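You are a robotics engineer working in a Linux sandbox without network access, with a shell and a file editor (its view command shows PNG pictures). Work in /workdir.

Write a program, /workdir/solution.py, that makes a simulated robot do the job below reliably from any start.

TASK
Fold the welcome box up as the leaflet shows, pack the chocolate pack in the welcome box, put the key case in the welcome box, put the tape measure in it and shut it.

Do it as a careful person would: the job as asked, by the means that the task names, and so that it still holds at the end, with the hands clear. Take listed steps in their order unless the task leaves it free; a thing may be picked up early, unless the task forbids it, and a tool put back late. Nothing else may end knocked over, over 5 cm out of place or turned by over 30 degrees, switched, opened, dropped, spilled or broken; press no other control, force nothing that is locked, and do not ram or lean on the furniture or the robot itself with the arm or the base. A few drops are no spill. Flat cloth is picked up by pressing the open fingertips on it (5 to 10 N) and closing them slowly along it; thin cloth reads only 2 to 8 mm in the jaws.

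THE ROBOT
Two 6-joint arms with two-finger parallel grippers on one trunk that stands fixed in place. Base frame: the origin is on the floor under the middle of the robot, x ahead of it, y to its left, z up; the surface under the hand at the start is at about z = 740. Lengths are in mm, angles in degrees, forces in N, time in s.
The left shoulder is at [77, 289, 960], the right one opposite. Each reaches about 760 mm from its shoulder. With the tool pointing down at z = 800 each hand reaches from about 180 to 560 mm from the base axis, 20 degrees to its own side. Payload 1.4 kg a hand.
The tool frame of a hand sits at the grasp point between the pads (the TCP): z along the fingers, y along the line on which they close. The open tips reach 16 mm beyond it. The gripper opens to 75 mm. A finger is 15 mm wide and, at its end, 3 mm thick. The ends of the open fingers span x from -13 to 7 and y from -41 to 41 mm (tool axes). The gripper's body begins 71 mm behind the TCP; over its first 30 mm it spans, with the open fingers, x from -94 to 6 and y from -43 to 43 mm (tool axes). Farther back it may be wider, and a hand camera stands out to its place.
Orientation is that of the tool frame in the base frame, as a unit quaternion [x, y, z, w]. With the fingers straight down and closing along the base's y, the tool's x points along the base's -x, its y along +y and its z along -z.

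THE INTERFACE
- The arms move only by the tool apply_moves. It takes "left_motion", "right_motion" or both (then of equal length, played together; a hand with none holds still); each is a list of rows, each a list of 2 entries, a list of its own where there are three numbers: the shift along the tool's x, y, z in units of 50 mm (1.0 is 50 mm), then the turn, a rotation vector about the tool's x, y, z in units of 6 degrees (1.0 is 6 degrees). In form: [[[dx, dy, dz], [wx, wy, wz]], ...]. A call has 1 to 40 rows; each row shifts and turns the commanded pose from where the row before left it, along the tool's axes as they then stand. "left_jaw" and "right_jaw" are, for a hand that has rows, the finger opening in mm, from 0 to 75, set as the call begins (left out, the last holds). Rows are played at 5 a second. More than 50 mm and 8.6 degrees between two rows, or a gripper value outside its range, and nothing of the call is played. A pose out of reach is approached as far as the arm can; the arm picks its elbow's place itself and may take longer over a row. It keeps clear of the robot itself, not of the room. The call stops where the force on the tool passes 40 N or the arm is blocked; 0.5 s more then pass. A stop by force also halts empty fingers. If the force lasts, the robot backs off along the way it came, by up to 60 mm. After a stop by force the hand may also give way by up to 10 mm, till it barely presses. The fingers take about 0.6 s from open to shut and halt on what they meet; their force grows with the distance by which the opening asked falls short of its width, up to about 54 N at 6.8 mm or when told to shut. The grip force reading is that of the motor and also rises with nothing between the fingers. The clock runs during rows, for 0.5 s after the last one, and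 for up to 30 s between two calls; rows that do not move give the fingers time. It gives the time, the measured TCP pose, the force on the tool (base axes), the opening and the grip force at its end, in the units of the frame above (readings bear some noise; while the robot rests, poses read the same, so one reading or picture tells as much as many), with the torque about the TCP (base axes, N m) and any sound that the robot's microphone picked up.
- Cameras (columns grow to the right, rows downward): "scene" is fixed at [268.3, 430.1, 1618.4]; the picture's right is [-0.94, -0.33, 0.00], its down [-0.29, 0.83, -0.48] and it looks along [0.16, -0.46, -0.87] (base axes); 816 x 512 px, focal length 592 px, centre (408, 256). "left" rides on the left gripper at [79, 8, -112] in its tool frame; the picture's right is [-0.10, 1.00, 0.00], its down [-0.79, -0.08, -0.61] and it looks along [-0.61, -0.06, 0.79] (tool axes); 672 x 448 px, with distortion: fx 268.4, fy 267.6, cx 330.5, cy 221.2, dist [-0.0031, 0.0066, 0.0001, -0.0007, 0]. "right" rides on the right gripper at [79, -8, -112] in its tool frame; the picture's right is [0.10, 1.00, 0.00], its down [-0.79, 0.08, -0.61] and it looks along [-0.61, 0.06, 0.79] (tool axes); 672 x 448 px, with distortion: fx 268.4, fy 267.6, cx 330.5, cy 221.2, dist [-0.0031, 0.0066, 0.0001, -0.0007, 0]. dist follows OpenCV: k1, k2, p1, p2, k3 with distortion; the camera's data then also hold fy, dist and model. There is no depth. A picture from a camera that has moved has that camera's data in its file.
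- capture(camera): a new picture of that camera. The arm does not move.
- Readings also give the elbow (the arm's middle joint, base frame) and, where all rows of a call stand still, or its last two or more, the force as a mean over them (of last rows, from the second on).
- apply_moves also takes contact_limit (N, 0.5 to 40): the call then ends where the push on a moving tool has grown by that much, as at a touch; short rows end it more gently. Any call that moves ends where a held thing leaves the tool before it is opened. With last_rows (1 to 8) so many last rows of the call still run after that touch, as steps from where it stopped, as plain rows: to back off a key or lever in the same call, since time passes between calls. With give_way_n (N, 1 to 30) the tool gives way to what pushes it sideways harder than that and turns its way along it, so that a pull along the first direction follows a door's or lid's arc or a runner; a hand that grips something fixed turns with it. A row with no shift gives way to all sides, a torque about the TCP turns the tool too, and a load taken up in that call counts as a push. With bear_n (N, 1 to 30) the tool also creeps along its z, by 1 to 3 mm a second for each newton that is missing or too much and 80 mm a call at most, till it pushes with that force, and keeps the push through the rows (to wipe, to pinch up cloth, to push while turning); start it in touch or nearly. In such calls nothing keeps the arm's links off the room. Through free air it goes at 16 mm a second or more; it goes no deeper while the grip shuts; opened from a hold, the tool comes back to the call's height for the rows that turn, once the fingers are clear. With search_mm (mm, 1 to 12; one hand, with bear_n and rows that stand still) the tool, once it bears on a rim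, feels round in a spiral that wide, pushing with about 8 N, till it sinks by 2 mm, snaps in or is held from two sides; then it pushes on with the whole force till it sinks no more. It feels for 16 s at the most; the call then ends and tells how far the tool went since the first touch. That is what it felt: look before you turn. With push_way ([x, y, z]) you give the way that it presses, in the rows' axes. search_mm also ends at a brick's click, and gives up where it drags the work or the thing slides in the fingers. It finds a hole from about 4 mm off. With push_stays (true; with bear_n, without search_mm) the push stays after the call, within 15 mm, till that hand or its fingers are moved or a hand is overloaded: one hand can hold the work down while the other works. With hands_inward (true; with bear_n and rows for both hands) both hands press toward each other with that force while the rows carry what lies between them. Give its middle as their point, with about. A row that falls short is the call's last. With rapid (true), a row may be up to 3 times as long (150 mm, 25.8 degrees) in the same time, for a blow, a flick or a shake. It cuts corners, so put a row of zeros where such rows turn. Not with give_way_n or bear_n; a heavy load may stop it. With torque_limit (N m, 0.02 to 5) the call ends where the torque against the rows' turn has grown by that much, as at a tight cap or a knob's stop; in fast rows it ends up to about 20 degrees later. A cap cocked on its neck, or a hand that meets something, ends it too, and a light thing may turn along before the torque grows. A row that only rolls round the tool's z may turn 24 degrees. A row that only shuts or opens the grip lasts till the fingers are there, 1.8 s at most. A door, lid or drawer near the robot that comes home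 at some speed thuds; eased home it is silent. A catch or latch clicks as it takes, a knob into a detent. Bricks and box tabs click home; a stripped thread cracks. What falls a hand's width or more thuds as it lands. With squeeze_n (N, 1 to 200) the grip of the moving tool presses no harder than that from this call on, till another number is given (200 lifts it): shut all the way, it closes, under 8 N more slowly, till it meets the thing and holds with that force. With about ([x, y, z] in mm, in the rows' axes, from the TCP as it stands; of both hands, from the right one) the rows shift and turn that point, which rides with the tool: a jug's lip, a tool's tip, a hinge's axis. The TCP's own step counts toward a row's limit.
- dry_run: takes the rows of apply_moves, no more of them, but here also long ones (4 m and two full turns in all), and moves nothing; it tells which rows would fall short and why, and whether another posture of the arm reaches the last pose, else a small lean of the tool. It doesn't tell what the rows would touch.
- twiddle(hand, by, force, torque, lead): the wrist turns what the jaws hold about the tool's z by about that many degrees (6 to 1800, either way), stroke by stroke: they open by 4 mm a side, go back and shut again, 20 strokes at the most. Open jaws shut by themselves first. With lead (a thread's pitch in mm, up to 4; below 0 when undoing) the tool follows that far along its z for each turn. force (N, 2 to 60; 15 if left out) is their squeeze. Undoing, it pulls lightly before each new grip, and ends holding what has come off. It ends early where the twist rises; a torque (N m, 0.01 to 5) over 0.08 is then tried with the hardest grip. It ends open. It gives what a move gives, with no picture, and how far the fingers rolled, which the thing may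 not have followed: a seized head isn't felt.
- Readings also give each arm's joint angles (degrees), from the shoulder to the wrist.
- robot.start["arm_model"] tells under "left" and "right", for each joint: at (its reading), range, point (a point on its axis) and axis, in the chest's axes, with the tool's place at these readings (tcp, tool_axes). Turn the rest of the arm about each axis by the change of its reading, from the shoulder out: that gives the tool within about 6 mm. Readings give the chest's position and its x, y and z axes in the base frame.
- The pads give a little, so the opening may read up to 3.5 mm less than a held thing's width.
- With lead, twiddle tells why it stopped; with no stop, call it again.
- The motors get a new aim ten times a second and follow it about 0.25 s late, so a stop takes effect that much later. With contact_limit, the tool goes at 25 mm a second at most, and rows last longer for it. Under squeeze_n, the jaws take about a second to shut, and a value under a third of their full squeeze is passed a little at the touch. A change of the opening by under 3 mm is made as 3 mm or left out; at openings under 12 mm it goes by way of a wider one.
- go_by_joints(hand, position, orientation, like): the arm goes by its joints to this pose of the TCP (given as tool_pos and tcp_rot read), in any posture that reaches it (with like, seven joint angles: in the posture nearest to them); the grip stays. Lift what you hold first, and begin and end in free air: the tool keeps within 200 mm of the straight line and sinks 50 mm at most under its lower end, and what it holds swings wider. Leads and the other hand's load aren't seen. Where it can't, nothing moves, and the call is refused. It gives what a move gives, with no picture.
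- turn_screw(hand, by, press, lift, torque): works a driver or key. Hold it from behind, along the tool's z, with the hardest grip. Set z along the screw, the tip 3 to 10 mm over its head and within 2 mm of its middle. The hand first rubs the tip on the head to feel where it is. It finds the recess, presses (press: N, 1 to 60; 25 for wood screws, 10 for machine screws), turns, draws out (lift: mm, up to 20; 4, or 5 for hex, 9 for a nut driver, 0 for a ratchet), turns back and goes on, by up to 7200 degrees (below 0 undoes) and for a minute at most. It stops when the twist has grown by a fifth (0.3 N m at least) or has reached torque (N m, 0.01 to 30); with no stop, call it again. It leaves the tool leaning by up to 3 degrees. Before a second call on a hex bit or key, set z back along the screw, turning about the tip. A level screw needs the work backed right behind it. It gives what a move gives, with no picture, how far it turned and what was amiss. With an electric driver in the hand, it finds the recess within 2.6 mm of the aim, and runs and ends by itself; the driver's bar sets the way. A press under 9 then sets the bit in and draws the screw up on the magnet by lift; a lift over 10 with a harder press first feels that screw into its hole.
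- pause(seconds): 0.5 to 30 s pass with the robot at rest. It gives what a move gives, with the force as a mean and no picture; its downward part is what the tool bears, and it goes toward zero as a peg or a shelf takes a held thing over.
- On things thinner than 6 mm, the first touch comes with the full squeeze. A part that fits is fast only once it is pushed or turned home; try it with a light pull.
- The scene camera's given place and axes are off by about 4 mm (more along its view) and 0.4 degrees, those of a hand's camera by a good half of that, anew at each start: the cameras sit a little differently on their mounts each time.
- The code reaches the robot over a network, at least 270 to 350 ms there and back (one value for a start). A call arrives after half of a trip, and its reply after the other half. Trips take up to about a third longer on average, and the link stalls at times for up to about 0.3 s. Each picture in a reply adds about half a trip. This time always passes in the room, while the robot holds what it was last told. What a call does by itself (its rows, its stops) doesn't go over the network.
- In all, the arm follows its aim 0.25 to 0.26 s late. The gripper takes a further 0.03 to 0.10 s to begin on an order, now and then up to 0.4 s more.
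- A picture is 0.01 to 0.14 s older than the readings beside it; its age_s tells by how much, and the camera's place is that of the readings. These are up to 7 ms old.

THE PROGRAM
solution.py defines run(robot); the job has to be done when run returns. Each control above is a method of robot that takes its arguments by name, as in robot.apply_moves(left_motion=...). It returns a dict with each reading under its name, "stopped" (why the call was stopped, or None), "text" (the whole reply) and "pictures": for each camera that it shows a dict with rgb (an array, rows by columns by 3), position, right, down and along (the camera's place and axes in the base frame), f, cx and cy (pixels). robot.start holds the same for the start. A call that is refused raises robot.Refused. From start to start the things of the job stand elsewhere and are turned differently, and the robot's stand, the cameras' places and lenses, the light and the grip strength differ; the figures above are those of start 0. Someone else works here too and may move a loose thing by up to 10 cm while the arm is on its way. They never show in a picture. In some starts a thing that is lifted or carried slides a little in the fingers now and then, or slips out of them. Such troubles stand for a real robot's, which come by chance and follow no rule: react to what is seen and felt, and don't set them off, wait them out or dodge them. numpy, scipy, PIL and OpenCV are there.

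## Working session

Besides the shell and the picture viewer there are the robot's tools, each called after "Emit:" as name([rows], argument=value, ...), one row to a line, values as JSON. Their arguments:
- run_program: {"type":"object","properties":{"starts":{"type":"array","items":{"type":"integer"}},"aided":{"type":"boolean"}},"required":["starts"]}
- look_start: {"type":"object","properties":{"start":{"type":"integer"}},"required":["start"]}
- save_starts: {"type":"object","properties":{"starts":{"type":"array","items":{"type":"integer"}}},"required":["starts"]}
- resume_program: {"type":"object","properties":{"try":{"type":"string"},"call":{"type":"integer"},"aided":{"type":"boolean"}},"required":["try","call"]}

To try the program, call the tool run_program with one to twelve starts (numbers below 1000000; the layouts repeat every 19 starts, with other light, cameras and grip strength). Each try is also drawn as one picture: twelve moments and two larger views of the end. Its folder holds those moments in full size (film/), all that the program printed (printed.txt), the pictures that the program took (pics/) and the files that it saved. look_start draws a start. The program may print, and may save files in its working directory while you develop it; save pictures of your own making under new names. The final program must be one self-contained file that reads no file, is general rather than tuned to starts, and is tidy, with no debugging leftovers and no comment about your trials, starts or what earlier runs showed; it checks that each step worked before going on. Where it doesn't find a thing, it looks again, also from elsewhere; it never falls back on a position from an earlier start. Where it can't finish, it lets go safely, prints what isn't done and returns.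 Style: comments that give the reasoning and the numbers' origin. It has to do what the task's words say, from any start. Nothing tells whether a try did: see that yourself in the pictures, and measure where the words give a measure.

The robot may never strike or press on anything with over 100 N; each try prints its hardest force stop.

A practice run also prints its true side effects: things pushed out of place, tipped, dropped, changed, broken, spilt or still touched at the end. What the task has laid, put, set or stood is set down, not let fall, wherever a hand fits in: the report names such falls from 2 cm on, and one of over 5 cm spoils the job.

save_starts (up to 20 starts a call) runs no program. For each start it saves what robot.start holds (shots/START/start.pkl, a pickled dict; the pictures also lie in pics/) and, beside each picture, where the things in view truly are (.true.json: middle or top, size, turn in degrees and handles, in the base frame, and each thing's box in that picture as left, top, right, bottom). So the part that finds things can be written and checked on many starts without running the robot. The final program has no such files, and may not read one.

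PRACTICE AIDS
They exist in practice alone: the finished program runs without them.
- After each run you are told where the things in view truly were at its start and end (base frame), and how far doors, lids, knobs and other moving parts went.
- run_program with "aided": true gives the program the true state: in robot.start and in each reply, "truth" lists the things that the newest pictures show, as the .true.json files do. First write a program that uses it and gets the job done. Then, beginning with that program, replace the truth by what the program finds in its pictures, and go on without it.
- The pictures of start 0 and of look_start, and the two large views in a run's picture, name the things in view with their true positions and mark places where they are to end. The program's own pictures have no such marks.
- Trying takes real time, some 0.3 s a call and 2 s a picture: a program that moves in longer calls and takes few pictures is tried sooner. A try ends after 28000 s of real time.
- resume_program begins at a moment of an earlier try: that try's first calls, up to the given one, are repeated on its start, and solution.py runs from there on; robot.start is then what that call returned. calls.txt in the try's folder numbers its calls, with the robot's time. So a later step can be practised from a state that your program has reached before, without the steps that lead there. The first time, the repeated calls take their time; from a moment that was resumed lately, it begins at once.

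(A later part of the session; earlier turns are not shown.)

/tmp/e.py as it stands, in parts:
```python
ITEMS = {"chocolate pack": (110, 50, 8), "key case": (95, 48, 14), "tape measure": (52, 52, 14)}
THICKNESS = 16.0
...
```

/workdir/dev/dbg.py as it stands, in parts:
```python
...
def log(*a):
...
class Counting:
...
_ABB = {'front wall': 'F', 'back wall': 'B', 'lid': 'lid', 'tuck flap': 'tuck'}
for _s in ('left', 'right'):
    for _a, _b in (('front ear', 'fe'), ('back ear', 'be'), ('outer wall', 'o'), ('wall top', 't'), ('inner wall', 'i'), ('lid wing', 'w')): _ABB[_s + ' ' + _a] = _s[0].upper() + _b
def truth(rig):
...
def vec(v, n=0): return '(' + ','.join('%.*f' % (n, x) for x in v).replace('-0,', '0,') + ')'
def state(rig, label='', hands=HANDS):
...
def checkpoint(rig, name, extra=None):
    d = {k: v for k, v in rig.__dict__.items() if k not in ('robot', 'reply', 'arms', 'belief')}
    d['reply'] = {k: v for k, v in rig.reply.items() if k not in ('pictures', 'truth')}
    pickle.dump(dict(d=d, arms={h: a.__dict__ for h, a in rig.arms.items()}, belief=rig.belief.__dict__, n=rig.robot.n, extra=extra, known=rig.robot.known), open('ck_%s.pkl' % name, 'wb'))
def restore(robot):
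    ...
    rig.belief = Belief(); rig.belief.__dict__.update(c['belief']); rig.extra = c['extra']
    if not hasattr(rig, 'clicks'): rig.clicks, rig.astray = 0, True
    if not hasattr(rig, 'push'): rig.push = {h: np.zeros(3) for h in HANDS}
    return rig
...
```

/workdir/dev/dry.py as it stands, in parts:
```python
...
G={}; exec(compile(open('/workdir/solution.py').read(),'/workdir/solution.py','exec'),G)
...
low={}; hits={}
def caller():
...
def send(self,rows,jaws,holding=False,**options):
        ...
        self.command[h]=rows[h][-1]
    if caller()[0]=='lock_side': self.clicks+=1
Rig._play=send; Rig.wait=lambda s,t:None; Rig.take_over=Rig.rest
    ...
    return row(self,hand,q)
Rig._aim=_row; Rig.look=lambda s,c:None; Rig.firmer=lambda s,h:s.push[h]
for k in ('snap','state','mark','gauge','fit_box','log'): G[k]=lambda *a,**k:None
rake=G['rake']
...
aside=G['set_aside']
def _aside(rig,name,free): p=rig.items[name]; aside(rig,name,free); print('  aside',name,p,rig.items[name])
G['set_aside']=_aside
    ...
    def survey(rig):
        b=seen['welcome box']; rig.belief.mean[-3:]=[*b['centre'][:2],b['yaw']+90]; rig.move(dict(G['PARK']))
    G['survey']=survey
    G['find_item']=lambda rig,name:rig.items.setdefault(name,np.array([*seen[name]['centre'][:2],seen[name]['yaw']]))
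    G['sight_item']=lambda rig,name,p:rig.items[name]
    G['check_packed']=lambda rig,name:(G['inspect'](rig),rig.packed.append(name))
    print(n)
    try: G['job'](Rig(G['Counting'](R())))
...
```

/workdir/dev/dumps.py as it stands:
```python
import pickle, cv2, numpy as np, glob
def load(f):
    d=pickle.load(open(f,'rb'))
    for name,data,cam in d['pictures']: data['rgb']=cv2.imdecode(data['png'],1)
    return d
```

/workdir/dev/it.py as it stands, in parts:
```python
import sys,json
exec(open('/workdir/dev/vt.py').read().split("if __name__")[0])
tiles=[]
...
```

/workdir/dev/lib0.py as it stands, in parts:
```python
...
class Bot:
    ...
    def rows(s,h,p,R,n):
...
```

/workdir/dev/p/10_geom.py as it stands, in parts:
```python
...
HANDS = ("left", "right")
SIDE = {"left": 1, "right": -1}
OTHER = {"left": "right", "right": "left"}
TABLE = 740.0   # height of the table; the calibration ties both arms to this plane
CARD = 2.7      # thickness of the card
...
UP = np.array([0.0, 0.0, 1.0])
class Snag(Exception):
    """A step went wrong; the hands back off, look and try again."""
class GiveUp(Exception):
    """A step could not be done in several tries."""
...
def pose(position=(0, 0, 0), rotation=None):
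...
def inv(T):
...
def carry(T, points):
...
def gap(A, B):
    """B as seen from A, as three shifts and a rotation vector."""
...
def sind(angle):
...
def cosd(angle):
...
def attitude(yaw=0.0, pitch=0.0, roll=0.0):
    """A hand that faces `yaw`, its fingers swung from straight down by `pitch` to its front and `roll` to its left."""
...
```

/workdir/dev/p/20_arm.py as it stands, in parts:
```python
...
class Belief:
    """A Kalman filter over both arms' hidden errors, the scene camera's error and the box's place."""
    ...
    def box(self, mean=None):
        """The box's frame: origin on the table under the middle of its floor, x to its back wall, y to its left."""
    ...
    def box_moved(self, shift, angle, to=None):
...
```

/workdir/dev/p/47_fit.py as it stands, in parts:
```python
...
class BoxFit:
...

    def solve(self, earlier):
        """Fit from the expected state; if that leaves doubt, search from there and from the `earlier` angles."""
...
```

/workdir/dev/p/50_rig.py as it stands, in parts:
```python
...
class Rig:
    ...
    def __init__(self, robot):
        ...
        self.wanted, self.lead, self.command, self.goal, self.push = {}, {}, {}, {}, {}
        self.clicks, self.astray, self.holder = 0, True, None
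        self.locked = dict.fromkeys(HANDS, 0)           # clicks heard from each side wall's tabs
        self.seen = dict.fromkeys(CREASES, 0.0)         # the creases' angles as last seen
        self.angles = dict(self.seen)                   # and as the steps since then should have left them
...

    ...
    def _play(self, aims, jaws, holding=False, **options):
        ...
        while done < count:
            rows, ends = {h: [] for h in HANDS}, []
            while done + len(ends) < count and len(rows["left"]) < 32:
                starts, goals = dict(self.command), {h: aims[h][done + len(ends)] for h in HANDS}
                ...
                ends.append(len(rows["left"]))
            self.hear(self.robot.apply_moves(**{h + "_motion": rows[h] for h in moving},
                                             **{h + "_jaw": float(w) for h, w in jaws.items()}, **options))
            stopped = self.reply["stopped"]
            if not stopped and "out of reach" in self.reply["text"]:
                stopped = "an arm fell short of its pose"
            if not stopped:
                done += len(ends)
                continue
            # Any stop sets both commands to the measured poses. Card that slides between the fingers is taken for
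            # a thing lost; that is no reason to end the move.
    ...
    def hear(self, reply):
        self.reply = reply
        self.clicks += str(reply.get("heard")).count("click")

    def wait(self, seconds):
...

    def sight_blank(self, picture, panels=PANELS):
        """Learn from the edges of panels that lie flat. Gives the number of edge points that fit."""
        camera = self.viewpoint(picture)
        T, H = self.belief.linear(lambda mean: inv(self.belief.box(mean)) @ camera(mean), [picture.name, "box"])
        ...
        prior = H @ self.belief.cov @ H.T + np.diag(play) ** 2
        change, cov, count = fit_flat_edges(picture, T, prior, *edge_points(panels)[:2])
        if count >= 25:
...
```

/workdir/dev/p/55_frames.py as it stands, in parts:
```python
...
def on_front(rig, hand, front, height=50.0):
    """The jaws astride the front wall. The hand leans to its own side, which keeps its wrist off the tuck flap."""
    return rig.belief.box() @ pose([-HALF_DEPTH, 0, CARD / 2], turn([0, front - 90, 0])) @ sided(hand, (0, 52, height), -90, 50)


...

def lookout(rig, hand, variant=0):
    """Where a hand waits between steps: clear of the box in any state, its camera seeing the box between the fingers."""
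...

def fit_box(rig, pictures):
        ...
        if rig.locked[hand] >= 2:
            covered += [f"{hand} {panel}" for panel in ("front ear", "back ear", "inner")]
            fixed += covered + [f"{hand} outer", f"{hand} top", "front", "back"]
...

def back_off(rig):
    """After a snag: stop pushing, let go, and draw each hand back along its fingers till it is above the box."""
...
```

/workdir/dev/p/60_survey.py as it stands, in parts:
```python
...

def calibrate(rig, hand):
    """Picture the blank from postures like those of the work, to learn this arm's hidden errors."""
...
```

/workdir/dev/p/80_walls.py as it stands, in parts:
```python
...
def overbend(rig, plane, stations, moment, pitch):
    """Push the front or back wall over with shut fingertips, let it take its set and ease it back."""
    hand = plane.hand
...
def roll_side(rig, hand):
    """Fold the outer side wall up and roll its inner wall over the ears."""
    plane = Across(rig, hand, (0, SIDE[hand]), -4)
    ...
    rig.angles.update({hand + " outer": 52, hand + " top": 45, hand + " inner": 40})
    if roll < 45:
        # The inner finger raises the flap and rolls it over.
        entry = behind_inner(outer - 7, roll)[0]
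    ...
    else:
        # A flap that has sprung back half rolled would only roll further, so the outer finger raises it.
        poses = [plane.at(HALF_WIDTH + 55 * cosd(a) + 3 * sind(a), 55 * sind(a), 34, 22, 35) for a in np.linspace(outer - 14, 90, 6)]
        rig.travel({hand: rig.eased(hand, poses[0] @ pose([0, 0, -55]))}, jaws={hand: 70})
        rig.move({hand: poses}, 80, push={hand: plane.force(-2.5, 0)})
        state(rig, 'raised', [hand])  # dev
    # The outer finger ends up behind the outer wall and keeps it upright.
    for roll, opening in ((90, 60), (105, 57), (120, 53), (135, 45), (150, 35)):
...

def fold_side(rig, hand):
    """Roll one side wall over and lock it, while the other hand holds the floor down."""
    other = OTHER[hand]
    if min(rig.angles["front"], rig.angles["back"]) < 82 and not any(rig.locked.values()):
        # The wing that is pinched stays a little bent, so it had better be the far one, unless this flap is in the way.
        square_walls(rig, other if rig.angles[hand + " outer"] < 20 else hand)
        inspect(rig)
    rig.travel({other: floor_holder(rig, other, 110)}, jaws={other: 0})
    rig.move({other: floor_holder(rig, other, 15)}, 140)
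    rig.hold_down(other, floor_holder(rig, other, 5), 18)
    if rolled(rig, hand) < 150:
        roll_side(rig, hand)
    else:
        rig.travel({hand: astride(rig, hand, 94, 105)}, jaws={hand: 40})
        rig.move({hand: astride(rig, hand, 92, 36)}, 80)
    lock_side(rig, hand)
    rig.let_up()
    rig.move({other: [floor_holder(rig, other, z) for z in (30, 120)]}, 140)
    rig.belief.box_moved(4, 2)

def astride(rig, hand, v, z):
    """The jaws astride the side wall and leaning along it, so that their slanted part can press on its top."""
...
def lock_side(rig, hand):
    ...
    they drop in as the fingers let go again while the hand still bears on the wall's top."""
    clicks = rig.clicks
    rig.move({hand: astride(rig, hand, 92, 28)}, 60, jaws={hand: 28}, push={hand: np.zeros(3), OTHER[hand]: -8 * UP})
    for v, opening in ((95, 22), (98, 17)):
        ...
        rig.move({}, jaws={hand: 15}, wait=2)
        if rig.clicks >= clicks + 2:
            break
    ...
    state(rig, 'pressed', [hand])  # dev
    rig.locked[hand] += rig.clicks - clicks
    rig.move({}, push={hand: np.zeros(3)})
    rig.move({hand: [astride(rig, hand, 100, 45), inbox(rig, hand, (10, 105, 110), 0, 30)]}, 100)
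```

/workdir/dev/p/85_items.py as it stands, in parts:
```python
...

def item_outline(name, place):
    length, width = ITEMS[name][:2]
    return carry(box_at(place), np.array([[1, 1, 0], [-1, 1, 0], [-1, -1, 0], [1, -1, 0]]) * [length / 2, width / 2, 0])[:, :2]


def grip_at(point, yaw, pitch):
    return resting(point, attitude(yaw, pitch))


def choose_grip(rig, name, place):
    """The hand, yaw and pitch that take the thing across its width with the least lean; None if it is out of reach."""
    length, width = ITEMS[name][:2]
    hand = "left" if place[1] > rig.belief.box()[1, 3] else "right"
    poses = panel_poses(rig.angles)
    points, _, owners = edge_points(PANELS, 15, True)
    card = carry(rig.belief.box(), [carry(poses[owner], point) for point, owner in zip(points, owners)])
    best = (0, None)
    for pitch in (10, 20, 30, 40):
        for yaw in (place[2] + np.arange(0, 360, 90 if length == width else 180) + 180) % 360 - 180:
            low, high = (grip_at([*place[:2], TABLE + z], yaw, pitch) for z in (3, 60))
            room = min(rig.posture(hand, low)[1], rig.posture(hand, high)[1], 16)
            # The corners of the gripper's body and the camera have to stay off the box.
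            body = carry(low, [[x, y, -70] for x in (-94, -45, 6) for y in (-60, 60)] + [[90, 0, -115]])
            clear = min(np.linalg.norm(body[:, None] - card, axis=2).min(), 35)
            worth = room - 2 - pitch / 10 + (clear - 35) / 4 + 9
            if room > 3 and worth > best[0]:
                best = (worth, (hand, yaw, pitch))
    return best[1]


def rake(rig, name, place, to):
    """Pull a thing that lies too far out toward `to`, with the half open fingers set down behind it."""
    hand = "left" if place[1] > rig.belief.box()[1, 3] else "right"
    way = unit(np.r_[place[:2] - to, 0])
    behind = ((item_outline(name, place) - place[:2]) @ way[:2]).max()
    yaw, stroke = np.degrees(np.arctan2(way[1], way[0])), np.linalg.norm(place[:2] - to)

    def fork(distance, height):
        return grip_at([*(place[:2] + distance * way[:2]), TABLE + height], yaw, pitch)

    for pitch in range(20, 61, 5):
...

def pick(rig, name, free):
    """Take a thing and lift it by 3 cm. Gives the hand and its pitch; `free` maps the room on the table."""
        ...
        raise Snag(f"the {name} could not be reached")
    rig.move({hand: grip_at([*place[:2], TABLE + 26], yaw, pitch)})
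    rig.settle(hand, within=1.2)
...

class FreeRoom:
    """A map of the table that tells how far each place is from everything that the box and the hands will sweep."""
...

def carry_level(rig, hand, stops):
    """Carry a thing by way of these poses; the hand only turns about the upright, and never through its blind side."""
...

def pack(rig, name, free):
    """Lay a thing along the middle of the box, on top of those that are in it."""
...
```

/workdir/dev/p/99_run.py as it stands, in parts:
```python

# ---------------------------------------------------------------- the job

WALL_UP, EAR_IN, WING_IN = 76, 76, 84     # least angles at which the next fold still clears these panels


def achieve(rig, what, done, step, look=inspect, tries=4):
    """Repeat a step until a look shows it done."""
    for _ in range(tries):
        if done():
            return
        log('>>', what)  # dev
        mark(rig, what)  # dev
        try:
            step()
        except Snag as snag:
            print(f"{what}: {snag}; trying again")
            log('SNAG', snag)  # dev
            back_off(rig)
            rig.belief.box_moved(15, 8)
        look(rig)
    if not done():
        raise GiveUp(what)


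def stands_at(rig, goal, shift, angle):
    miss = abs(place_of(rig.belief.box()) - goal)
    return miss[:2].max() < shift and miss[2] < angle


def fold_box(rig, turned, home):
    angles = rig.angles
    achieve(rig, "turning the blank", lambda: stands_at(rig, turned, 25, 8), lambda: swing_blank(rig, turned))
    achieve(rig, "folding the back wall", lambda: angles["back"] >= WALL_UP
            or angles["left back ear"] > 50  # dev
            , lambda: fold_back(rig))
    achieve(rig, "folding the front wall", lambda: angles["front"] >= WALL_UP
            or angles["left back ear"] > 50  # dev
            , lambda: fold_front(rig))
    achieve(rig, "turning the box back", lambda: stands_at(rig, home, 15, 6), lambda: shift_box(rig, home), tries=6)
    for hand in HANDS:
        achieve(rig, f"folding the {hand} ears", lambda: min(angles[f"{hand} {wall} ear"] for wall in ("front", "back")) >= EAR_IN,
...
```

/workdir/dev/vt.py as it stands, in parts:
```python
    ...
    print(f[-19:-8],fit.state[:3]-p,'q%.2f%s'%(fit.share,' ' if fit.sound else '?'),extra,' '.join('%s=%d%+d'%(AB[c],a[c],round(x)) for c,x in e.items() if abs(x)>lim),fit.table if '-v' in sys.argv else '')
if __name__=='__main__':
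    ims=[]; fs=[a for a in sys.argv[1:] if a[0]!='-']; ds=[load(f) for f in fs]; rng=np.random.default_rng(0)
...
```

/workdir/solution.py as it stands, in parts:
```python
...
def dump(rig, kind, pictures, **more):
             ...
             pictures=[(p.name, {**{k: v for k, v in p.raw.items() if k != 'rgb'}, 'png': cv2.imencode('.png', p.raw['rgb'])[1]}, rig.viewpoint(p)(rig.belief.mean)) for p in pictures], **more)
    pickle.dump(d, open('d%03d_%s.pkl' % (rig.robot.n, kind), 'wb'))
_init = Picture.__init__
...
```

```bash
cd /workdir; cat > /tmp/sd.py <<'E'
exec(open('/workdir/dev/vt.py').read().split("if __name__")[0])
for f in sys.argv[1:]:
    d=load(f); rig,ps=fake(d); t=time.time(); fit_box(rig,ps); fit=rig.fit
    sd=np.sqrt(np.diag(fit.cov))
    report(f,fit,d,'t%.1f'%(time.time()-t)+' SD '+' '.join('%s:%.1f'%(AB[c],sd[3+i]) for i,c in enumerate(CREASES) if sd[3+i]>1.8 and c.split()[-1] not in('top','inner'))+' | ')
E
python3 /tmp/sd.py runs/061_start5/d*_box.pkl runs/061_start1/d*_box.pkl
```

```text
start5/d064 [ 0.6 -0.9  0.5] q0.98  t0.1 SD  |   
start5/d097 [ 1.3 -0.4  0.7] q0.99  t0.2 SD  |   
start5/d119 [ 1.1  0.5 -0.1] q0.98  t0.2 SD Lfe:4.7 |  Lfe=-9+4 
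start5/d128 [0.3 0.3 0.6] q0.96  t0.2 SD  |   
start5/d137 [ 1.1  0.4 -0.1] q0.95  t0.2 SD  |   
start5/d156 [ 0.8 -0.9  0.4] q0.93  t0.2 SD  |   
start5/d175 [-0.1 -0.3 -0.2] q0.88  t0.2 SD front:2.6 Lfe:1.9 |  Li=0-3 
start5/d187 [1.7 0.9 0.6] q0.96  t0.2 SD  |   
start5/d236 [1.2 1.  0.1] q0.97  t0.2 SD  |   
start5/d248 [1.7 1.2 0.1] q0.98  t0.2 SD  |   
start5/d297 [ 0.3 -0.  -0.1] q0.96  t0.2 SD  |   
start5/d313 [ 1.1 -0.4 -0.1] q0.96  t0.2 SD  |   
start5/d333 [ 0.8 -0.1 -0.1] q0.96  t0.2 SD  |   
start5/d352 [0.9 0.7 0.3] q0.96  t0.2 SD  |   
start5/d364 [ 0.3 -0.2  0.1] q0.95  t0.2 SD  |   
start5/d377 [ 1.  -0.1  0.4] q0.97  t0.2 SD  |  lid=5-3 
start5/d388 [ 1.3 -0.1  0.3] q0.95  t0.2 SD  |  Rw=89+3 
start5/d406 [ 1.   0.7 -0.4] q0.91  t0.1 SD Lw:8.0 Rw:8.1 |  lid=91-6 Rw=89+4 
start1/d065 [ 1.2  0.9 -0.6] q0.98  t0.2 SD  |   
start1/d098 [ 1.  -0.5 -0.1] q0.99  t0.2 SD  |   
start1/d120 [ 1.1  0.6 -0.7] q0.99  t0.2 SD Rfe:4.1 |   
start1/d129 [0.5 0.4 0. ] q0.97  t0.2 SD  |   
start1/d138 [ 0.9 -0.  -0.5] q0.98  t0.1 SD  |   
start1/d157 [-0.1  1.   0. ] q0.93  t0.2 SD Lfe:1.8 |   
start1/d176 [ 0.4  0.6 -0.4] q0.95  t0.2 SD front:2.4 |  front=77-10 Lfe=90-3 Rfe=85-3 Li=0-3 
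start1/d188 [ 0.9  1.  -0.1] q0.96  t0.2 SD Lfe:1.8 |   
start1/d230 [ 0.5  0.1 -0. ] q0.89? t13.0 SD Lfe:7.7 Lbe:8.0 |  Lfe=89+4 Lo=51+38 Li=51+57 
start1/d259 [-0.5  0.1 -0.8] q0.93? t13.3 SD Lfe:7.7 Lbe:7.9 |  Lbe=89-4 Li=109-18 
start1/d279 [ 0.1  0.5 -0.6] q0.90? t13.7 SD Lfe:4.6 Lbe:3.4 |  Lfe=87+3 Lo=51+13 Li=62+62 
start1/d294 [-0.6  0.3 -0.6] q0.92  t3.6 SD Lfe:6.4 Lbe:3.0 |  Lfe=87+4 Lo=50+7 Li=62-5 
```

```bash
cd /workdir; cp -r dev/p dev/p_066; python3 - <<'E'
import re
def sub(f, a, b, n=1):
    s=open('dev/p/'+f).read(); assert s.count(a)>=1, (f,a); open('dev/p/'+f,'w').write(s.replace(a,b) if n==0 else s.replace(a,b,n))
def between(f, a, b, new):
    s=open('dev/p/'+f).read(); i=s.index(a); j=s.index(b,i) if b else len(s); open('dev/p/'+f,'w').write(s[:i]+new+s[j:])

# ---- fit
between('47_fit.py','    def solve(self, earlier):',None,'''    def follow(self):
        """Fit from the expected state. Tells whether that explains the views and pins down every crease that shows."""
        self.climb()
        self.refine([10, 6, 4, 3, 3])
        spread = dict(zip(CREASES, np.sqrt(np.diag(self.cov))[3:]))
        return self.sound and all(spread[name] < 2.0 for name in ("front", "back", "lid"))

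    def search(self, earlier):
        """While there is doubt, try all angles and places, from the expected state and from the `earlier` angles."""
        results = [self.state]
        for angles, wide in ((self.angles(self.expected), False), (earlier, False), (self.angles(self.expected), True), (earlier, True)):
            if self.sound or wide and self.share > 0.7:
                break
            self.state = np.r_[self.expected[:3], [angles[name] for name in CREASES], self.expected[3 + len(CREASES):]]
            self.cast_about() if wide else self.climb()
            for _ in range(2):
                for name in self.free:
                    if not name.endswith("top"):
                        self.sweep(name)
                self.climb()
                self.refine([10, 6, 4, 3])
                results.append(self.state)
                if self.sound:
                    break
            self.choose(results, 3)
            self.refine([3])
''')

# ---- rig
sub('50_rig.py','''        self.clicks, self.astray, self.holder = 0, True, None
        self.locked = dict.fromkeys(HANDS, 0)           # clicks heard from each side wall's tabs
''','''        self.astray, self.holder, self.rolling = True, None, HANDS[0]
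        self.clicks = dict.fromkeys(HANDS, 0)           # heard while each side wall was the one being rolled
        self.items, self.packed = {}, []                # where the things on the table were last seen; those in the box
''')
sub('50_rig.py','''        self.clicks += str(reply.get("heard")).count("click")
''','''        self.clicks[self.rolling] += str(reply.get("heard")).count("click")

    def locked(self, hand):
        """Whether both tabs of that side wall have clicked home."""
        return self.clicks[hand] >= 2
''')
sub('50_rig.py','''            rows, ends = {h: [] for h in HANDS}, []
''','''            rows, ends, before = {h: [] for h in HANDS}, [], dict(self.command)
''')
sub('50_rig.py','''            self.hear(self.robot.apply_moves(**{h + "_motion": rows[h] for h in moving},
                                             **{h + "_jaw": float(w) for h, w in jaws.items()}, **options))
''','''            try:
                self.hear(self.robot.apply_moves(**{h + "_motion": rows[h] for h in moving},
                                                 **{h + "_jaw": float(w) for h, w in jaws.items()}, **options))
            except self.robot.Refused as refusal:
                for hand in HANDS:
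                    self.rest(hand)
                self.command, self.astray = before, True
                raise Snag(f"a move was refused: {refusal}") from None
''')
sub('50_rig.py','''    def sight_blank(self, picture, panels=PANELS):
        """Learn from the edges of panels that lie flat. Gives the number of edge points that fit."""
''','''    def view(self, name):
        picture = self.look(name)
        return View(picture, self.viewpoint(picture)(self.belief.mean), self.camera.get(name))

    def sight_blank(self, picture):
        """Learn from the edges of the flat blank. Tells whether they were found where they were expected."""
''')
between('50_rig.py','        change, cov, count = fit_flat_edges',None,'''        change, cov, count = fit_flat_edges(picture, T, prior, *edge_points(PANELS)[:2])
        log('sight', picture.name, count, change)  # dev
        if count >= 55:       # a clear view shows 100 to 230 edge points
            self.belief.learn(H, prior, change, cov)
        return count >= 55
''')

# ---- frames
between('55_frames.py','def lookout(rig','def back_off','''# Where the hands look at the box from: the tips in mm from the box's middle, then yaw and pitch. From BESIDE, which is
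# clear of the box in any state, a camera sees the box between its fingers; the hands wait there between the steps.
BESIDE, ABOVE, ASIDE = ((-70, 235, 240), -60, 36), ((-40, 140, 280), -70, 14), ((-30, 280, 270), -80, 36)
LOW = ((-20, 215, 120), -85, 45)


def lookout(rig, hand, figures=BESIDE):
    return rig.eased(hand, pose(rig.belief.box()[:3, 3]) @ sided(hand, *figures), 4)


def expected_box(rig, views):
    """A fit that starts from what the steps so far should have made of the box."""
    fixed, covered = [], []
    for hand in filter(rig.locked, HANDS):
        covered += [f"{hand} {panel}" for panel in ("front ear", "back ear", "inner")]
        fixed += covered + [f"{hand} outer", f"{hand} top", "front", "back"]
    angles = {**rig.angles, **dict.fromkeys(fixed, 89.6)}
    if sum(map(rig.locked, HANDS)) == 1:
        angles.update(front=88, back=88)
    if angles["lid"] > 75:
        covered += ["tuck", "left wing", "right wing"]
    part = Belief.PART["box"]
    fit = BoxFit(views, rig.belief.mean[part], angles, np.sqrt(np.diag(rig.belief.cov)[part]) + 2, fixed, covered)
    return fit, {**rig.seen, **{name: angles[name] for name in fixed}}


def inspect(rig, first=BESIDE):
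    """Learn the box's place and the angles of its creases, from more and more sides while there is doubt. Gives the views."""
    views = []
    for figures in (first, ABOVE, ASIDE):
        rig.travel({hand: lookout(rig, hand, figures) for hand in HANDS}, jaws=dict.fromkeys(HANDS, 75), squeeze_n=200, wait=1)
        rig.regain()
        views += [rig.view(name) for name in HANDS + ("scene",) * (figures is ASIDE)]
        fit, earlier = expected_box(rig, views)
        if fit.follow():
            break
        if figures is not first:
            fit.search(earlier)
            if fit.share > 0.7:
                break
    inspected(rig, fit, views)  # dev
    if fit.share < 0.6:
        raise GiveUp("finding the box again")
    rig.belief.box_seen(fit.state[:3], fit.cov[:3, :3])
    rig.angles.update(fit.angles(fit.state))
    rig.seen = dict(rig.angles)
    for view in views[:2]:
        note_items(rig, view, 0.75)
    if figures is not BESIDE:
        rig.travel({hand: lookout(rig, hand) for hand in HANDS})
    return views


''')

# ---- survey
between('60_survey.py','def calibrate(rig',None,'''def locate_blank(rig):
    """Find the flat blank with the hands parked; should the scene camera not show it, by a hand's camera."""
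    for name in ("scene", *HANDS):
        stops = dict(PARK)
        if name in HANDS:
            stops[name] = rig.eased(name, view_of([440, 0, TABLE], attitude(-45 * SIDE[name], 10), 260))
        rig.travel(stops)
        view = rig.view(name)
        place, worth = find_blank(view.picture, view.camera)
        log('blank', place, worth)  # dev
        rig.belief.box_seen(place, np.diag([30.0, 30, 10]) ** 2)
        if worth > 0.4 and rig.sight_blank(view.picture):
            return
    raise GiveUp("finding the flat box")


def calibrate(rig, hand):
    """Picture the blank from postures like those of the work, to learn this arm's hidden errors."""
    side, sighted = SIDE[hand], 0
    # The point looked at in the box's frame, the tips' height, and the hand's yaw, pitch and roll.
    views = [((30, 20), 170, -45, 0, 0), ((20, 60), 110, -10, 0, -30), ((0, 60), 90, -95, 5, 0), ((-40, -40), 80, -60, 10, 25),
             ((60, -60), 90, -40, 25, -20), ((80, 80), 70, -20, 25, 0), ((-30, 130), 60, -70, -10, -15), ((0, 130), 70, 15, 5, -40)]
    for number, ((u, v), height, yaw, pitch, roll) in enumerate(views * 2):
        if number >= len(views) and sighted >= 6:
            break
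        target = carry(rig.belief.box(), [u, side * v, 0])
        poses = (view_of(target, attitude(side * yaw, pitch + extra, side * roll), height) for extra in (0, 10, 20, 30))
        T = next((T for T in poses if rig.reach(hand, [between(rig.goal[hand], T, t) for t in (0.3, 0.6, 1)]) > 5), None)
        if T is None:
            continue
        # The open fingers show how the camera sits on its mount; shut, they hide less.
        mounted = rig.camera[hand] is not CAMERA_MOUNT[hand]
        rig.move({hand: T}, 160, jaws={hand: 0 if mounted else 75}, wait=2)
        picture = rig.look(hand)
        shift = None if mounted else fit_fingers(picture)
        if shift is not None:
            log(hand, 'camera shift', shift)  # dev
            rig.camera[hand] = pose(shift) @ CAMERA_MOUNT[hand]
        if rig.sight_blank(picture):
            sighted += 1
        else:
            locate_blank(rig)       # someone may have moved it
    rig.move({hand: PARK[hand]}, 180)
    if sighted < 4:
        raise GiveUp(f"calibrating the {hand} arm")


def survey(rig):
    locate_blank(rig)
    for hand in HANDS:
        calibrate(rig, hand)
''')

# ---- walls
sub('80_walls.py','''    if roll < 45:
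        # The inner''','''    if roll < 45:
        # The inner''')
sub('80_walls.py','''        # A flap that has sprung back half rolled would only roll further, so the outer finger raises it.
        poses = [plane.at(HALF_WIDTH + 55 * cosd(a) + 3 * sind(a), 55 * sind(a), 34, 22, 35) for a in np.linspace(outer - 14, 90, 6)]
''','''        # A flap that has sprung back half rolled would only roll further, so the outer finger raises it. Pictures hardly
        # tell how far it has sprung back, so the finger starts below the 50 degrees at which it comes to rest.
        angles = np.linspace(min(outer, 50) - 14, 90, 6)
        poses = [plane.at(HALF_WIDTH + 55 * cosd(a) + 3 * sind(a), 55 * sind(a), 34, 22, 35) for a in angles]
''')
between('80_walls.py','def fold_side(rig','def astride','''def fold_side(rig, hand):
    """Roll one side wall over and lock it, while the other hand holds the floor down."""
    other, rig.rolling = OTHER[hand], hand
    rig.travel({other: floor_holder(rig, other, 110)}, jaws={other: 0})
    rig.move({other: floor_holder(rig, other, 15)}, 140)
    rig.hold_down(other, floor_holder(rig, other, 5), 18)
    if rig.clicks[hand]:      # one tab is home already and keeps the wall rolled
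        rig.travel({hand: astride(rig, hand, 94, 105)}, jaws={hand: 40})
        rig.move({hand: astride(rig, hand, 92, 36)}, 80)
    else:
        roll_side(rig, hand)
    lock_side(rig, hand)
    rig.let_up()
    rig.move({other: [floor_holder(rig, other, z) for z in (30, 120)]}, 140)
    rig.belief.box_moved(4, 2)


''')
sub('80_walls.py','''    clicks = rig.clicks
''','')
sub('80_walls.py','if rig.clicks >= clicks + 2:','if rig.locked(hand):')
sub('80_walls.py','''    rig.locked[hand] += rig.clicks - clicks
''','')

# ---- items
between('85_items.py','def item_outline','def grip_at','''def item_outline(name, place):
    return item_corners(name, place)[:, :2]


def note_items(rig, view, least):
    """Note where a view shows things on the table whose outline fits at least so well. Gives their names."""
    seen = set()
    for name in ITEMS:
        if name not in rig.packed:
            place, fit = locate_item(view.picture, view.camera, name)
            if fit >= least:
                rig.items[name] = place
                seen.add(name)
            noted(rig, view, name, place, fit, least)  # dev
    return seen


# Tips, yaw and pitch from which a hand looks over the far, the near and the outer part of its half of the table.
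OVERVIEWS = [((370, 300, 260), 0, 14), ((280, 300, 260), 0, 0), ((340, 450, 260), 20, 14), ((420, 220, 280), -10, 28)]


def find_items(rig, *names):
    """Look for things: from where the cameras are, then from one overview after another."""
    missing = set(names)
    hands = sorted(HANDS, key=lambda hand: -SIDE[hand] * sum(rig.items[name][1] for name in names if name in rig.items))
    for figures in (None, *OVERVIEWS):
        if figures:
            rig.travel({hand: rig.eased(hand, pose(TABLE * UP) @ sided(hand, *figures)) for hand in HANDS},
                       jaws=dict.fromkeys(HANDS, 75), wait=1)
        for camera in (*hands, "scene") if figures else (hands[0], "scene"):
            # The best false match, on the leaflet's print, fits by 0.47; a thing in full view by 0.7 or more.
            missing -= note_items(rig, rig.view(camera), 0.62)
            if not missing:
                return
    raise GiveUp("finding the " + " and the ".join(sorted(missing)))


def shows_inside(rig, view, name):
    """How much of a thing's colour a view shows within the box's rim, as a share of the thing's whole face."""
    shape, B = view.picture.blue.shape, rig.belief.box()
    rim = carry(B, [[u, v, WALL] for u in (-HALF_DEPTH, HALF_DEPTH) for v in (-95, 95)])
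    face = item_corners(name, place_of(B) + [0, 0, 90], [CARD + THICKNESS * (len(rig.packed) + 1)])
    rim, face = (silhouette(view.picture, view.camera, corners, shape) for corners in (rim, face))
    colour = cv2.morphologyEx((item_evidence(view.picture, view.camera, name) > 0).astype(np.uint8), cv2.MORPH_OPEN, np.ones((3, 3)))
    return colour[rim].sum() / max(face.sum(), 1)


def check_packed(rig, name):
    """Look whether the thing lies in the box; if not, where else."""
    shares = [shows_inside(rig, view, name) for view in inspect(rig)[:2]]
    log('inside', name, np.round(shares, 2).tolist(), known(rig, name))  # dev
    if min(shares) > 0.25:
        rig.packed.append(name)
        rig.items.pop(name, None)
    else:
        find_items(rig, name)


''')
between('85_items.py','def pick(rig','    rig.move({hand: grip_at([*place[:2], TABLE + 26]','''def pick(rig, name, room):
    """Take a thing and lift it by 3 cm. Gives the hand and its pitch."""
    width, squeeze = ITEMS[name][1:3]
    for _ in range(6):
        before = rig.items[name]
        grip = choose_grip(rig, name, before)
        if grip is None:
            rake(rig, name, before, room.spot(name))
            find_items(rig, name)
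            continue
        hand, yaw, pitch = grip
        hover = grip_at([*before[:2], TABLE + 60], yaw, pitch)
        far = np.linalg.norm(gap(rig.goal[hand], hover)[:3]) > 40 or np.linalg.norm(gap(rig.goal[hand], hover)[3:]) > 30
        rig.travel({hand: [rig.eased(hand, pose(60 * UP) @ hover)] * int(far) + [hover]}, jaws={hand: 75}, wait=1)
        # The thing may have been moved meanwhile, so it only counts as found when it is seen from right above.
        if name not in note_items(rig, rig.view(hand), 0.72):
            rig.travel({hand: rig.eased(hand, pose(120 * UP) @ hover)})
            find_items(rig, name)
            continue
        place, step = rig.items[name], 90 if ITEMS[name][0] == width else 180
        yaw += (place[2] - yaw + step / 2) % step - step / 2
        if np.linalg.norm(place[:2] - before[:2]) < 20 and abs(yaw - grip[1]) < 15:
            break
    else:
        raise Snag(f"the {name} could not be reached")
''')
between('85_items.py','class FreeRoom','def carry_level','''class Workspace:
    """Where the box is folded, and a map of the table that tells how far each place is from all that is yet to be swept."""

    CELL, CORNER = 4.0, np.array([0.0, -800.0])

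    def __init__(self, rig):
        self.rig = rig
        x, _, yaw = place_of(rig.belief.box())
        # The arms fold best about 400 mm ahead; a blank that lies farther out is a sign of a table that begins farther out.
        ahead, self.nearest = max(400.0, x - 45), max(300.0, x - 70)
        self.turned, self.home = np.array([ahead, 0, 90 if yaw > 0 else -90]), np.array([ahead + 5, 0, 0])

    def swept(self):
        """Outlines of what the card and the fingers that lift its flaps will still cover of the table."""
        def drawn(place, lines):
            return [carry(box_at(place), [[*p[:2], 0] for p in line])[:, :2] for line in lines]

        rig, here = self.rig, place_of(self.rig.belief.box())
        outlines = drawn(here, [[(-70, -115), (70, -115), (70, 115), (-70, 115)]])
        if rig.angles["front"] < 40:
            outlines += drawn(self.turned, [[(300, -45), (365, -45), (365, 45), (300, 45)]])
            for place in swing_places(here, self.turned):
                outlines += drawn(place, [line for *_, line in PANELS.values()])
            here = self.turned
        for hand in HANDS:
            if rig.angles[hand + " outer"] < 35:
                outlines += drawn(self.home, [[(u, v * SIDE[hand]) for u, v in ((-45, 0), (45, 0), (45, 305), (-45, 305))]])
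                for place in np.linspace(here, self.home, 10):
                    outlines += drawn(place, [PANELS[f"{hand} {panel}"][3] for panel in ("outer", "top", "inner")])
        return outlines

    def distances(self, outlines):
        free = np.ones((250, 400), np.uint8)
        for outline in outlines:
            cv2.fillConvexPoly(free, cv2.convexHull(np.round((outline - self.CORNER) / self.CELL).astype(np.int32)[:, ::-1].copy()), 0)
        return self.CELL * cv2.distanceTransform(free, cv2.DIST_L2, 5)

    def in_the_way(self, margin):
        room = self.distances(self.swept())
        return [name for name, place in self.rig.items.items()
                if (room[self.distances([item_outline(name, place)]) == 0] < margin).any()]

    def spot(self, name):
        """The nearest place that is clear for this thing and within easy reach."""
        place = self.rig.items[name]
        others = [item_outline(other, p) for other, p in self.rig.items.items() if other != name]
        x, y = self.CELL * np.mgrid[:250, :400] + self.CORNER[:, None, None]
        room = np.minimum(self.distances(self.swept()), self.distances(others) - 12) - np.hypot(*ITEMS[name][:2]) / 2
        reach = np.hypot(x - 60, y - 300 * np.sign(place[1] - self.rig.belief.box()[1, 3]))
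        lack = np.maximum(22 - room, 0) + np.maximum(reach - 450, 0) + np.maximum(self.nearest - x, 0)
        best = np.unravel_index((np.hypot(x - place[0], y - place[1]) + 20 * lack).argmin(), x.shape)
        return np.array([x[best], y[best]])


def bring(rig, hand, name, stops, T, rise):
    """Carry a thing by way of `stops` and set it down at T. After a snag it is put back rather than let fall."""
    taken = pose(-27 * UP) @ rig.goal[hand]
    try:
        carry_level(rig, hand, stops)
        set_down(rig, hand, name, T, rise)
    except Snag:
        if abs(rig.width(hand) - ITEMS[name][1] + 1) < 5:
            up = max(TABLE + 96 - rig.tip(hand)[2], 0)
            carry_level(rig, hand, [pose(up * UP) @ rig.goal[hand], pose(93 * UP) @ taken, pose(10 * UP) @ taken])
            set_down(rig, hand, name, taken, 130)
        raise


def set_aside(rig, name, room):
    """Move a thing out of the blank's way, carrying it low."""
    hand, pitch = pick(rig, name, room)
    spot = room.spot(name)
    yaw = np.degrees(np.arctan2(spot[1] - 300 * SIDE[hand], spot[0] - 60)) - 30 * SIDE[hand]
    T = grip_at([*spot, TABLE + 3], yaw, pitch)
    bring(rig, hand, name, [pose(27 * UP) @ T, pose(10 * UP) @ T], T, 130)
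    rig.move({}, jaws={hand: 75}, wait=1)


''')
between('85_items.py','def pack(rig',None,'''def pack(rig, name, room):
    """Lay a thing along the middle of the box, on top of those that are in it."""
    hand, pitch = pick(rig, name, room)

    def over(v, z):
        return grip_at(carry(rig.belief.box(), [4, v * SIDE[hand], z]), place_of(rig.belief.box())[2] - 90 * SIDE[hand], pitch)

    # The thing is brought low to the box's side and lifted only there, so that it would not fall far.
    beside = np.clip(carry(inv(rig.belief.box()), rig.tip(hand))[1] * SIDE[hand], 185, 200)
    height = CARD + THICKNESS * len(rig.packed) + 3
    bring(rig, hand, name, [over(beside, 32), over(beside - 10, 96), over(0, 96), over(0, height + 14)], over(0, height), 105 - height)
''')

open('dev/p/99_run.py','w').write('''

# ---------------------------------------------------------------- the job

WALL_UP, EAR_IN, WING_IN = 76, 76, 84     # least angles at which the next fold still clears these panels


def achieve(rig, what, done, step, first=None, look=inspect, tries=4):
    """Repeat a step until a look shows it done. `first` is what has to be seen to before each try."""
    for _ in range(tries):
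        if done():
            return
        if first:
            first()
        log('>>', what)  # dev
        mark(rig, what)  # dev
        try:
            step()
            look(rig)
        except Snag as snag:
            print(f"{what}: {snag}; looking again")
            log('SNAG', snag)  # dev
            recover(rig, look)
    if not done():
        raise GiveUp(what)


def recover(rig, look):
    rig.belief.box_moved(15, 8)
    for _ in range(3):
        try:
            back_off(rig)
            return look(rig)
        except Snag as snag:
            print(f"backing off: {snag}")
            log('SNAG AGAIN', snag)  # dev
    raise GiveUp("getting the hands clear")


def stands_at(rig, goal, shift, angle):
    miss = abs(place_of(rig.belief.box()) - goal)
    return miss[:2].max() < shift and miss[2] < angle


def clear_way(rig, room, margin=4):
    """Move aside whatever lies nearer than `margin` to where the card and the fingers are going."""
    for name in room.in_the_way(margin):
        achieve(rig, f"moving the {name} aside", lambda: name not in room.in_the_way(margin), lambda: set_aside(rig, name, room),
                look=lambda rig: find_items(rig, name))
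        if rig.angles["back"] > 20:
            inspect(rig)


def straighten(rig, room, shift=15, angle=5):
    """Bring the box to where both arms reach all its parts."""
    achieve(rig, "setting the box straight", lambda: stands_at(rig, room.home, shift, angle), lambda: shift_box(rig, room.home),
            lambda: clear_way(rig, room), tries=6)


def raise_walls(rig, room):
    """Steps 1 and 2 of the leaflet. The hands work on these walls from the sides, so the blank is turned for them."""
    if rig.angles['left back ear'] > 50: return  # dev
    if rig.angles['back'] < 20:  # dev
        achieve(rig, "turning the blank", lambda: stands_at(rig, room.turned, 25, 8), lambda: swing_blank(rig, room.turned),
                lambda: clear_way(rig, room, 16))
    for wall, fold in (("back", fold_back), ("front", fold_front)):
        achieve(rig, f"folding the {wall} wall up", lambda: rig.angles[wall] >= WALL_UP, lambda: fold(rig), lambda: clear_way(rig, room))


def turn_in_ears(rig, room, hand, least=EAR_IN):
    """Step 3 of the leaflet."""
    achieve(rig, f"folding the {hand} ears in", lambda: min(rig.angles[f"{hand} {wall} ear"] for wall in ("front", "back")) >= least,
            lambda: fold_ears(rig, hand), lambda: straighten(rig, room, 18, 6))


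def close_side(rig, room, hand):
    """Steps 4 and 5 of the leaflet."""
    def prepare():
        flat = rig.angles[hand + " outer"] < 20
        if flat:
            turn_in_ears(rig, room, hand, EAR_IN - 8)
        if not any(map(rig.locked, HANDS)):
            # The wing that is pinched stays a little bent, so it had better be the far one, unless this flap is in the way.
            achieve(rig, "setting the walls upright", lambda: min(rig.angles["front"], rig.angles["back"]) >= 81,
                    lambda: square_walls(rig, OTHER[hand] if flat else hand), lambda: straighten(rig, room, 22, 8))
        straighten(rig, room, 18, 7)
        clear_way(rig, room)

    achieve(rig, f"rolling the {hand} side wall", lambda: rig.locked(hand), lambda: fold_side(rig, hand), prepare)


def fold_box(rig, room):
    raise_walls(rig, room)
    for hand in HANDS:
        if not rig.locked('left'):  # dev
            turn_in_ears(rig, room, hand)
    for hand in HANDS:
        close_side(rig, room, hand)
        # With one side locked the back wall stands firm, and the lid can be bent out of the hands' way.
        if not rig.packed:  # dev
            achieve(rig, "bending the lid back", lambda: rig.angles["lid"] < -10, lambda: open_lid(rig), lambda: straighten(rig, room, 22, 8))


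def pack_box(rig, room):
    for name in ITEMS:
        achieve(rig, f"packing the {name}", lambda: name in rig.packed, lambda: pack(rig, name, room),
                lambda: straighten(rig, room, 25, 10), lambda rig: check_packed(rig, name), tries=5)


def close_box(rig, room):
    """Steps 6 and 7 of the leaflet."""
    angles = rig.angles

    def wings():
        return min(angles[hand + " wing"] for hand in HANDS)

    def ready():
        straighten(rig, room)

    achieve(rig, "folding the wings in", lambda: wings() >= 35, lambda: swing_wings(rig), ready)
    achieve(rig, "squaring the wings", lambda: wings() >= WING_IN, lambda: clamp_wings(rig), ready)
    achieve(rig, "folding the tuck flap", lambda: angles["tuck"] >= 36, lambda: crease_tuck(rig), ready)
    achieve(rig, "shutting the lid", lambda: angles["lid"] >= 85, lambda: shut_lid(rig), ready, lambda rig: inspect(rig, LOW), tries=1)


def job(rig):
    if not hasattr(rig, 'room'):  # dev
        survey(rig)
        rig.room = Workspace(rig)
        gauge(rig)  # dev
        find_items(rig, *ITEMS)
    room = rig.room
    fold_box(rig, room)
    pack_box(rig, room)
    close_box(rig, room)
''')
E
cat > dev/stub.py <<'E'

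_NAMES = {'front wall': 'front', 'back wall': 'back', 'lid': 'lid', 'tuck flap': 'tuck'}
for _s in HANDS:
    for _a, _b in (('front ear', 'front ear'), ('back ear', 'back ear'), ('outer wall', 'outer'), ('wall top', 'top'), ('inner wall', 'inner'), ('lid wing', 'wing')): _NAMES[_s + ' ' + _a] = _s + ' ' + _b
def known(rig, name): return rig.robot.known.get(name)
def true_place(rig):
    b = known(rig, 'welcome box'); return np.array([*b['centre'][:2], (b['yaw'] + 90 + 180) % 360 - 180])
def gauge(rig):
    if rig.robot.known: rig.gauge = rig.belief.box() @ inv(box_at(true_place(rig))); log('gauge', place_of(rig.belief.box()) - true_place(rig))
def dump(rig, kind, views, **more):
    d = dict(kind=kind, n=rig.robot.n, gauge=getattr(rig, 'gauge', None), known=dict(rig.robot.known), fresh=dict(rig.robot.fresh), angles=dict(rig.angles), place=place_of(rig.belief.box()),
             seen=dict(rig.seen), clicks=dict(rig.clicks), cov=rig.belief.cov[-3:, -3:].copy(), camera=dict(rig.camera), widths={h: rig.width(h) for h in HANDS}, tools={h: rig.where(h) for h in HANDS}, packed=list(rig.packed),
             pictures=[(v.picture.name, {**{k: x for k, x in v.picture.raw.items() if k != 'rgb'}, 'png': cv2.imencode('.png', v.picture.raw['rgb'])[1]}, v.camera) for v in views], **more)
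    pickle.dump(d, open('d%03d_%s.pkl' % (rig.robot.n, kind), 'wb'))
_init = Picture.__init__
def _keep(self, name, data):
    _init(self, name, data); self.raw = data
Picture.__init__ = _keep
def inspected(rig, fit, views):
    dump(rig, 'box', views); a = fit.angles(fit.state); s = '#%d seen %dv q%.2f%s' % (rig.robot.n, len(views), fit.share, '' if fit.sound else '?')
    if rig.robot.known:
        p = fit.state[:3] - place_of(rig.gauge @ box_at(true_place(rig))); p[2] = (p[2] + 90) % 180 - 90
        e = {_ABB[k]: a[v] - known(rig, 'welcome box ' + k)['now'] for k, v in _NAMES.items() if rig.robot.fresh.get('welcome box ' + k, -99) >= rig.robot.n - 2 * len(views) - 1}
        log(s, 'err', vec(p, 1), ' '.join('%s%+d' % (k, round(x)) for k, x in e.items() if abs(x) > 3), '|', truth(rig))
    else: log(s, vec(fit.state[:3]), ' '.join('%s=%d' % (_ABB[k], round(a[v])) for k, v in _NAMES.items() if abs(a[v]) > 2))
def noted(rig, view, name, place, fit, least):
    t = known(rig, name); e = ''
    if place is None or fit < 0.45: return
    if t and hasattr(rig, 'gauge'):
        e = place - place_of(rig.gauge @ box_at([*t['centre'][:2], t['yaw']])); m = 90 if name[0] == 't' else 180; e[2] = (e[2] + m / 2) % m - m / 2
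    if least != 0.75 or len(e) and fit >= least and abs(e).max() > 8: log('   #%d %s %s fit %.2f at %s err %s' % (rig.robot.n, view.picture.name, name, fit, vec(place), vec(e)))
def mark(rig, what):
    checkpoint(rig, '%03d' % rig.robot.n)
def run(robot):
    rig = restore(robot) if 'CKPT' in globals() else Rig(Counting(robot))
    try: job(rig)
    except (GiveUp, Snag) as e: log('GAVE UP', repr(e)); print('gave up', e)
    except Exception: log(traceback.format_exc()); raise
    log('end', truth(rig), 't', rig.reply['time_s'])
E
python3 - <<'E'
s=open('/workdir/dev/dbg.py').read()
s=s.replace("if k not in ('robot', 'reply', 'arms', 'belief')}\n","if k not in ('robot', 'reply', 'arms', 'belief', 'room')}\n    if hasattr(rig, 'room'): d['_room'] = {k: v for k, v in rig.room.__dict__.items() if k != 'rig'}\n")
s=s.replace("""    if not hasattr(rig, 'clicks'): rig.clicks, rig.astray = 0, True
""","""    if not isinstance(rig.clicks, dict):
        rig.clicks = rig.__dict__.pop('locked'); rig.rolling = 'left'; rig.__dict__.setdefault('seen', dict(rig.angles))
        x, _, yaw = rig.begun; ahead = max(400.0, x - 45)
        rig._room = dict(nearest=max(300.0, x - 70), turned=np.array([ahead, 0, 90 if yaw > 0 else -90]), home=np.array([ahead + 5, 0, 0]))
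    if hasattr(rig, '_room'): rig.room = Workspace.__new__(Workspace); rig.room.__dict__.update(rig._room, rig=rig)
""")
open('/workdir/dev/dbg.py','w').write(s)
s=open('/workdir/dev/dry.py').read()
s=s.replace("if caller()[0]=='lock_side': self.clicks+=1","if caller()[0]=='lock_side': self.clicks[self.rolling]+=1")
s=s.replace("Rig.look=lambda s,c:None;","Rig.view=lambda s,c:None;")
s=s.replace("for k in ('snap','state','mark','gauge','fit_box','log'): G[k]=lambda *a,**k:None","""for k in ('snap','state','mark','gauge','inspected','log'): G[k]=lambda *a,**k:None
class Fit:
    share=1; cov=np.eye(3)
    def __init__(s,rig,views): s.state=rig.belief.mean[-3:].copy(); s.a=dict(rig.angles); s.n=len(views)
    def follow(s): return s.n>=(6 if '-all' in sys.argv else 2)
    def search(s,e): s.share=0.65
    def angles(s,x): return s.a
G['expected_box']=lambda rig,views:(Fit(rig,views),None)""")
s=s.replace("def _aside(rig,name,free): p=rig.items[name]; aside(rig,name,free); print('  aside',name,p,rig.items[name])",
"def _aside(rig,name,room):\n    p=rig.items[name]; aside(rig,name,room); h='left' if p[1]>rig.belief.box()[1,3] else 'right'; T=rig.goal[h]\n    rig.items[name]=np.r_[G['carry'](T,G['TIP'])[:2],np.degrees(np.arctan2(-T[0,1],T[1,1]))]; print('  aside',name,p,rig.items[name])")
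i=s.index("    G['find_item']"); j=s.index("    print(n)")
s=s[:i]+"""    def note(rig,view,least):
        for k in G['ITEMS']:
            if k not in rig.packed: rig.items.setdefault(k,np.array([*seen[k]['centre'][:2],seen[k]['yaw']]))
        note.n+=1
        return set(G['ITEMS']) if least!=0.62 or '-all' not in sys.argv or note.n%14==0 else set()
    note.n=0; G['note_items']=note; G['shows_inside']=lambda *a:1; G['known']=lambda *a:None
"""+s[j:]
open('/workdir/dev/dry.py','w').write(s)
E
dev/build.sh dev/stub.py && time python3 dev/dry.py 0 1 3 8 11 16 2>&1 | tail -40
```

```text
0
  aside chocolate pack [ 398. -338.  -22.] [ 396.  -448.     6.2]
  aside key case [ 340.  260. -136.] [308.  360.  -16.4]
  aside tape measure [578. 116.  88.] [508.  296.  -30.5]
1
  aside key case [566. 205.  32.] [492. 424. -14.]
3
  aside key case [ 399.  314. -151.] [404.  380.  -16.9]
  aside tape measure [ 472.  198. -135.] [472.  460.   -8.8]
8
  aside key case [245. 184.  92.] [316. 436.  -2.]
11
  aside chocolate pack [ 364. -328. -135.] [ 348.  -384.    13.7]
  raked key case [660. 268.  85.] [508. 268.]
16
  raked key case [ 684.  239. -138.] [484. 448.]
  aside key case [ 684.  239. -138.] [484.  448.  -10.8]
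  aside tape measure [435. 341. -34.] [396.  536.    5.1]
tight joints: {}
real	0m29.947s
user	0m29.821s
sys	0m0.156s
```

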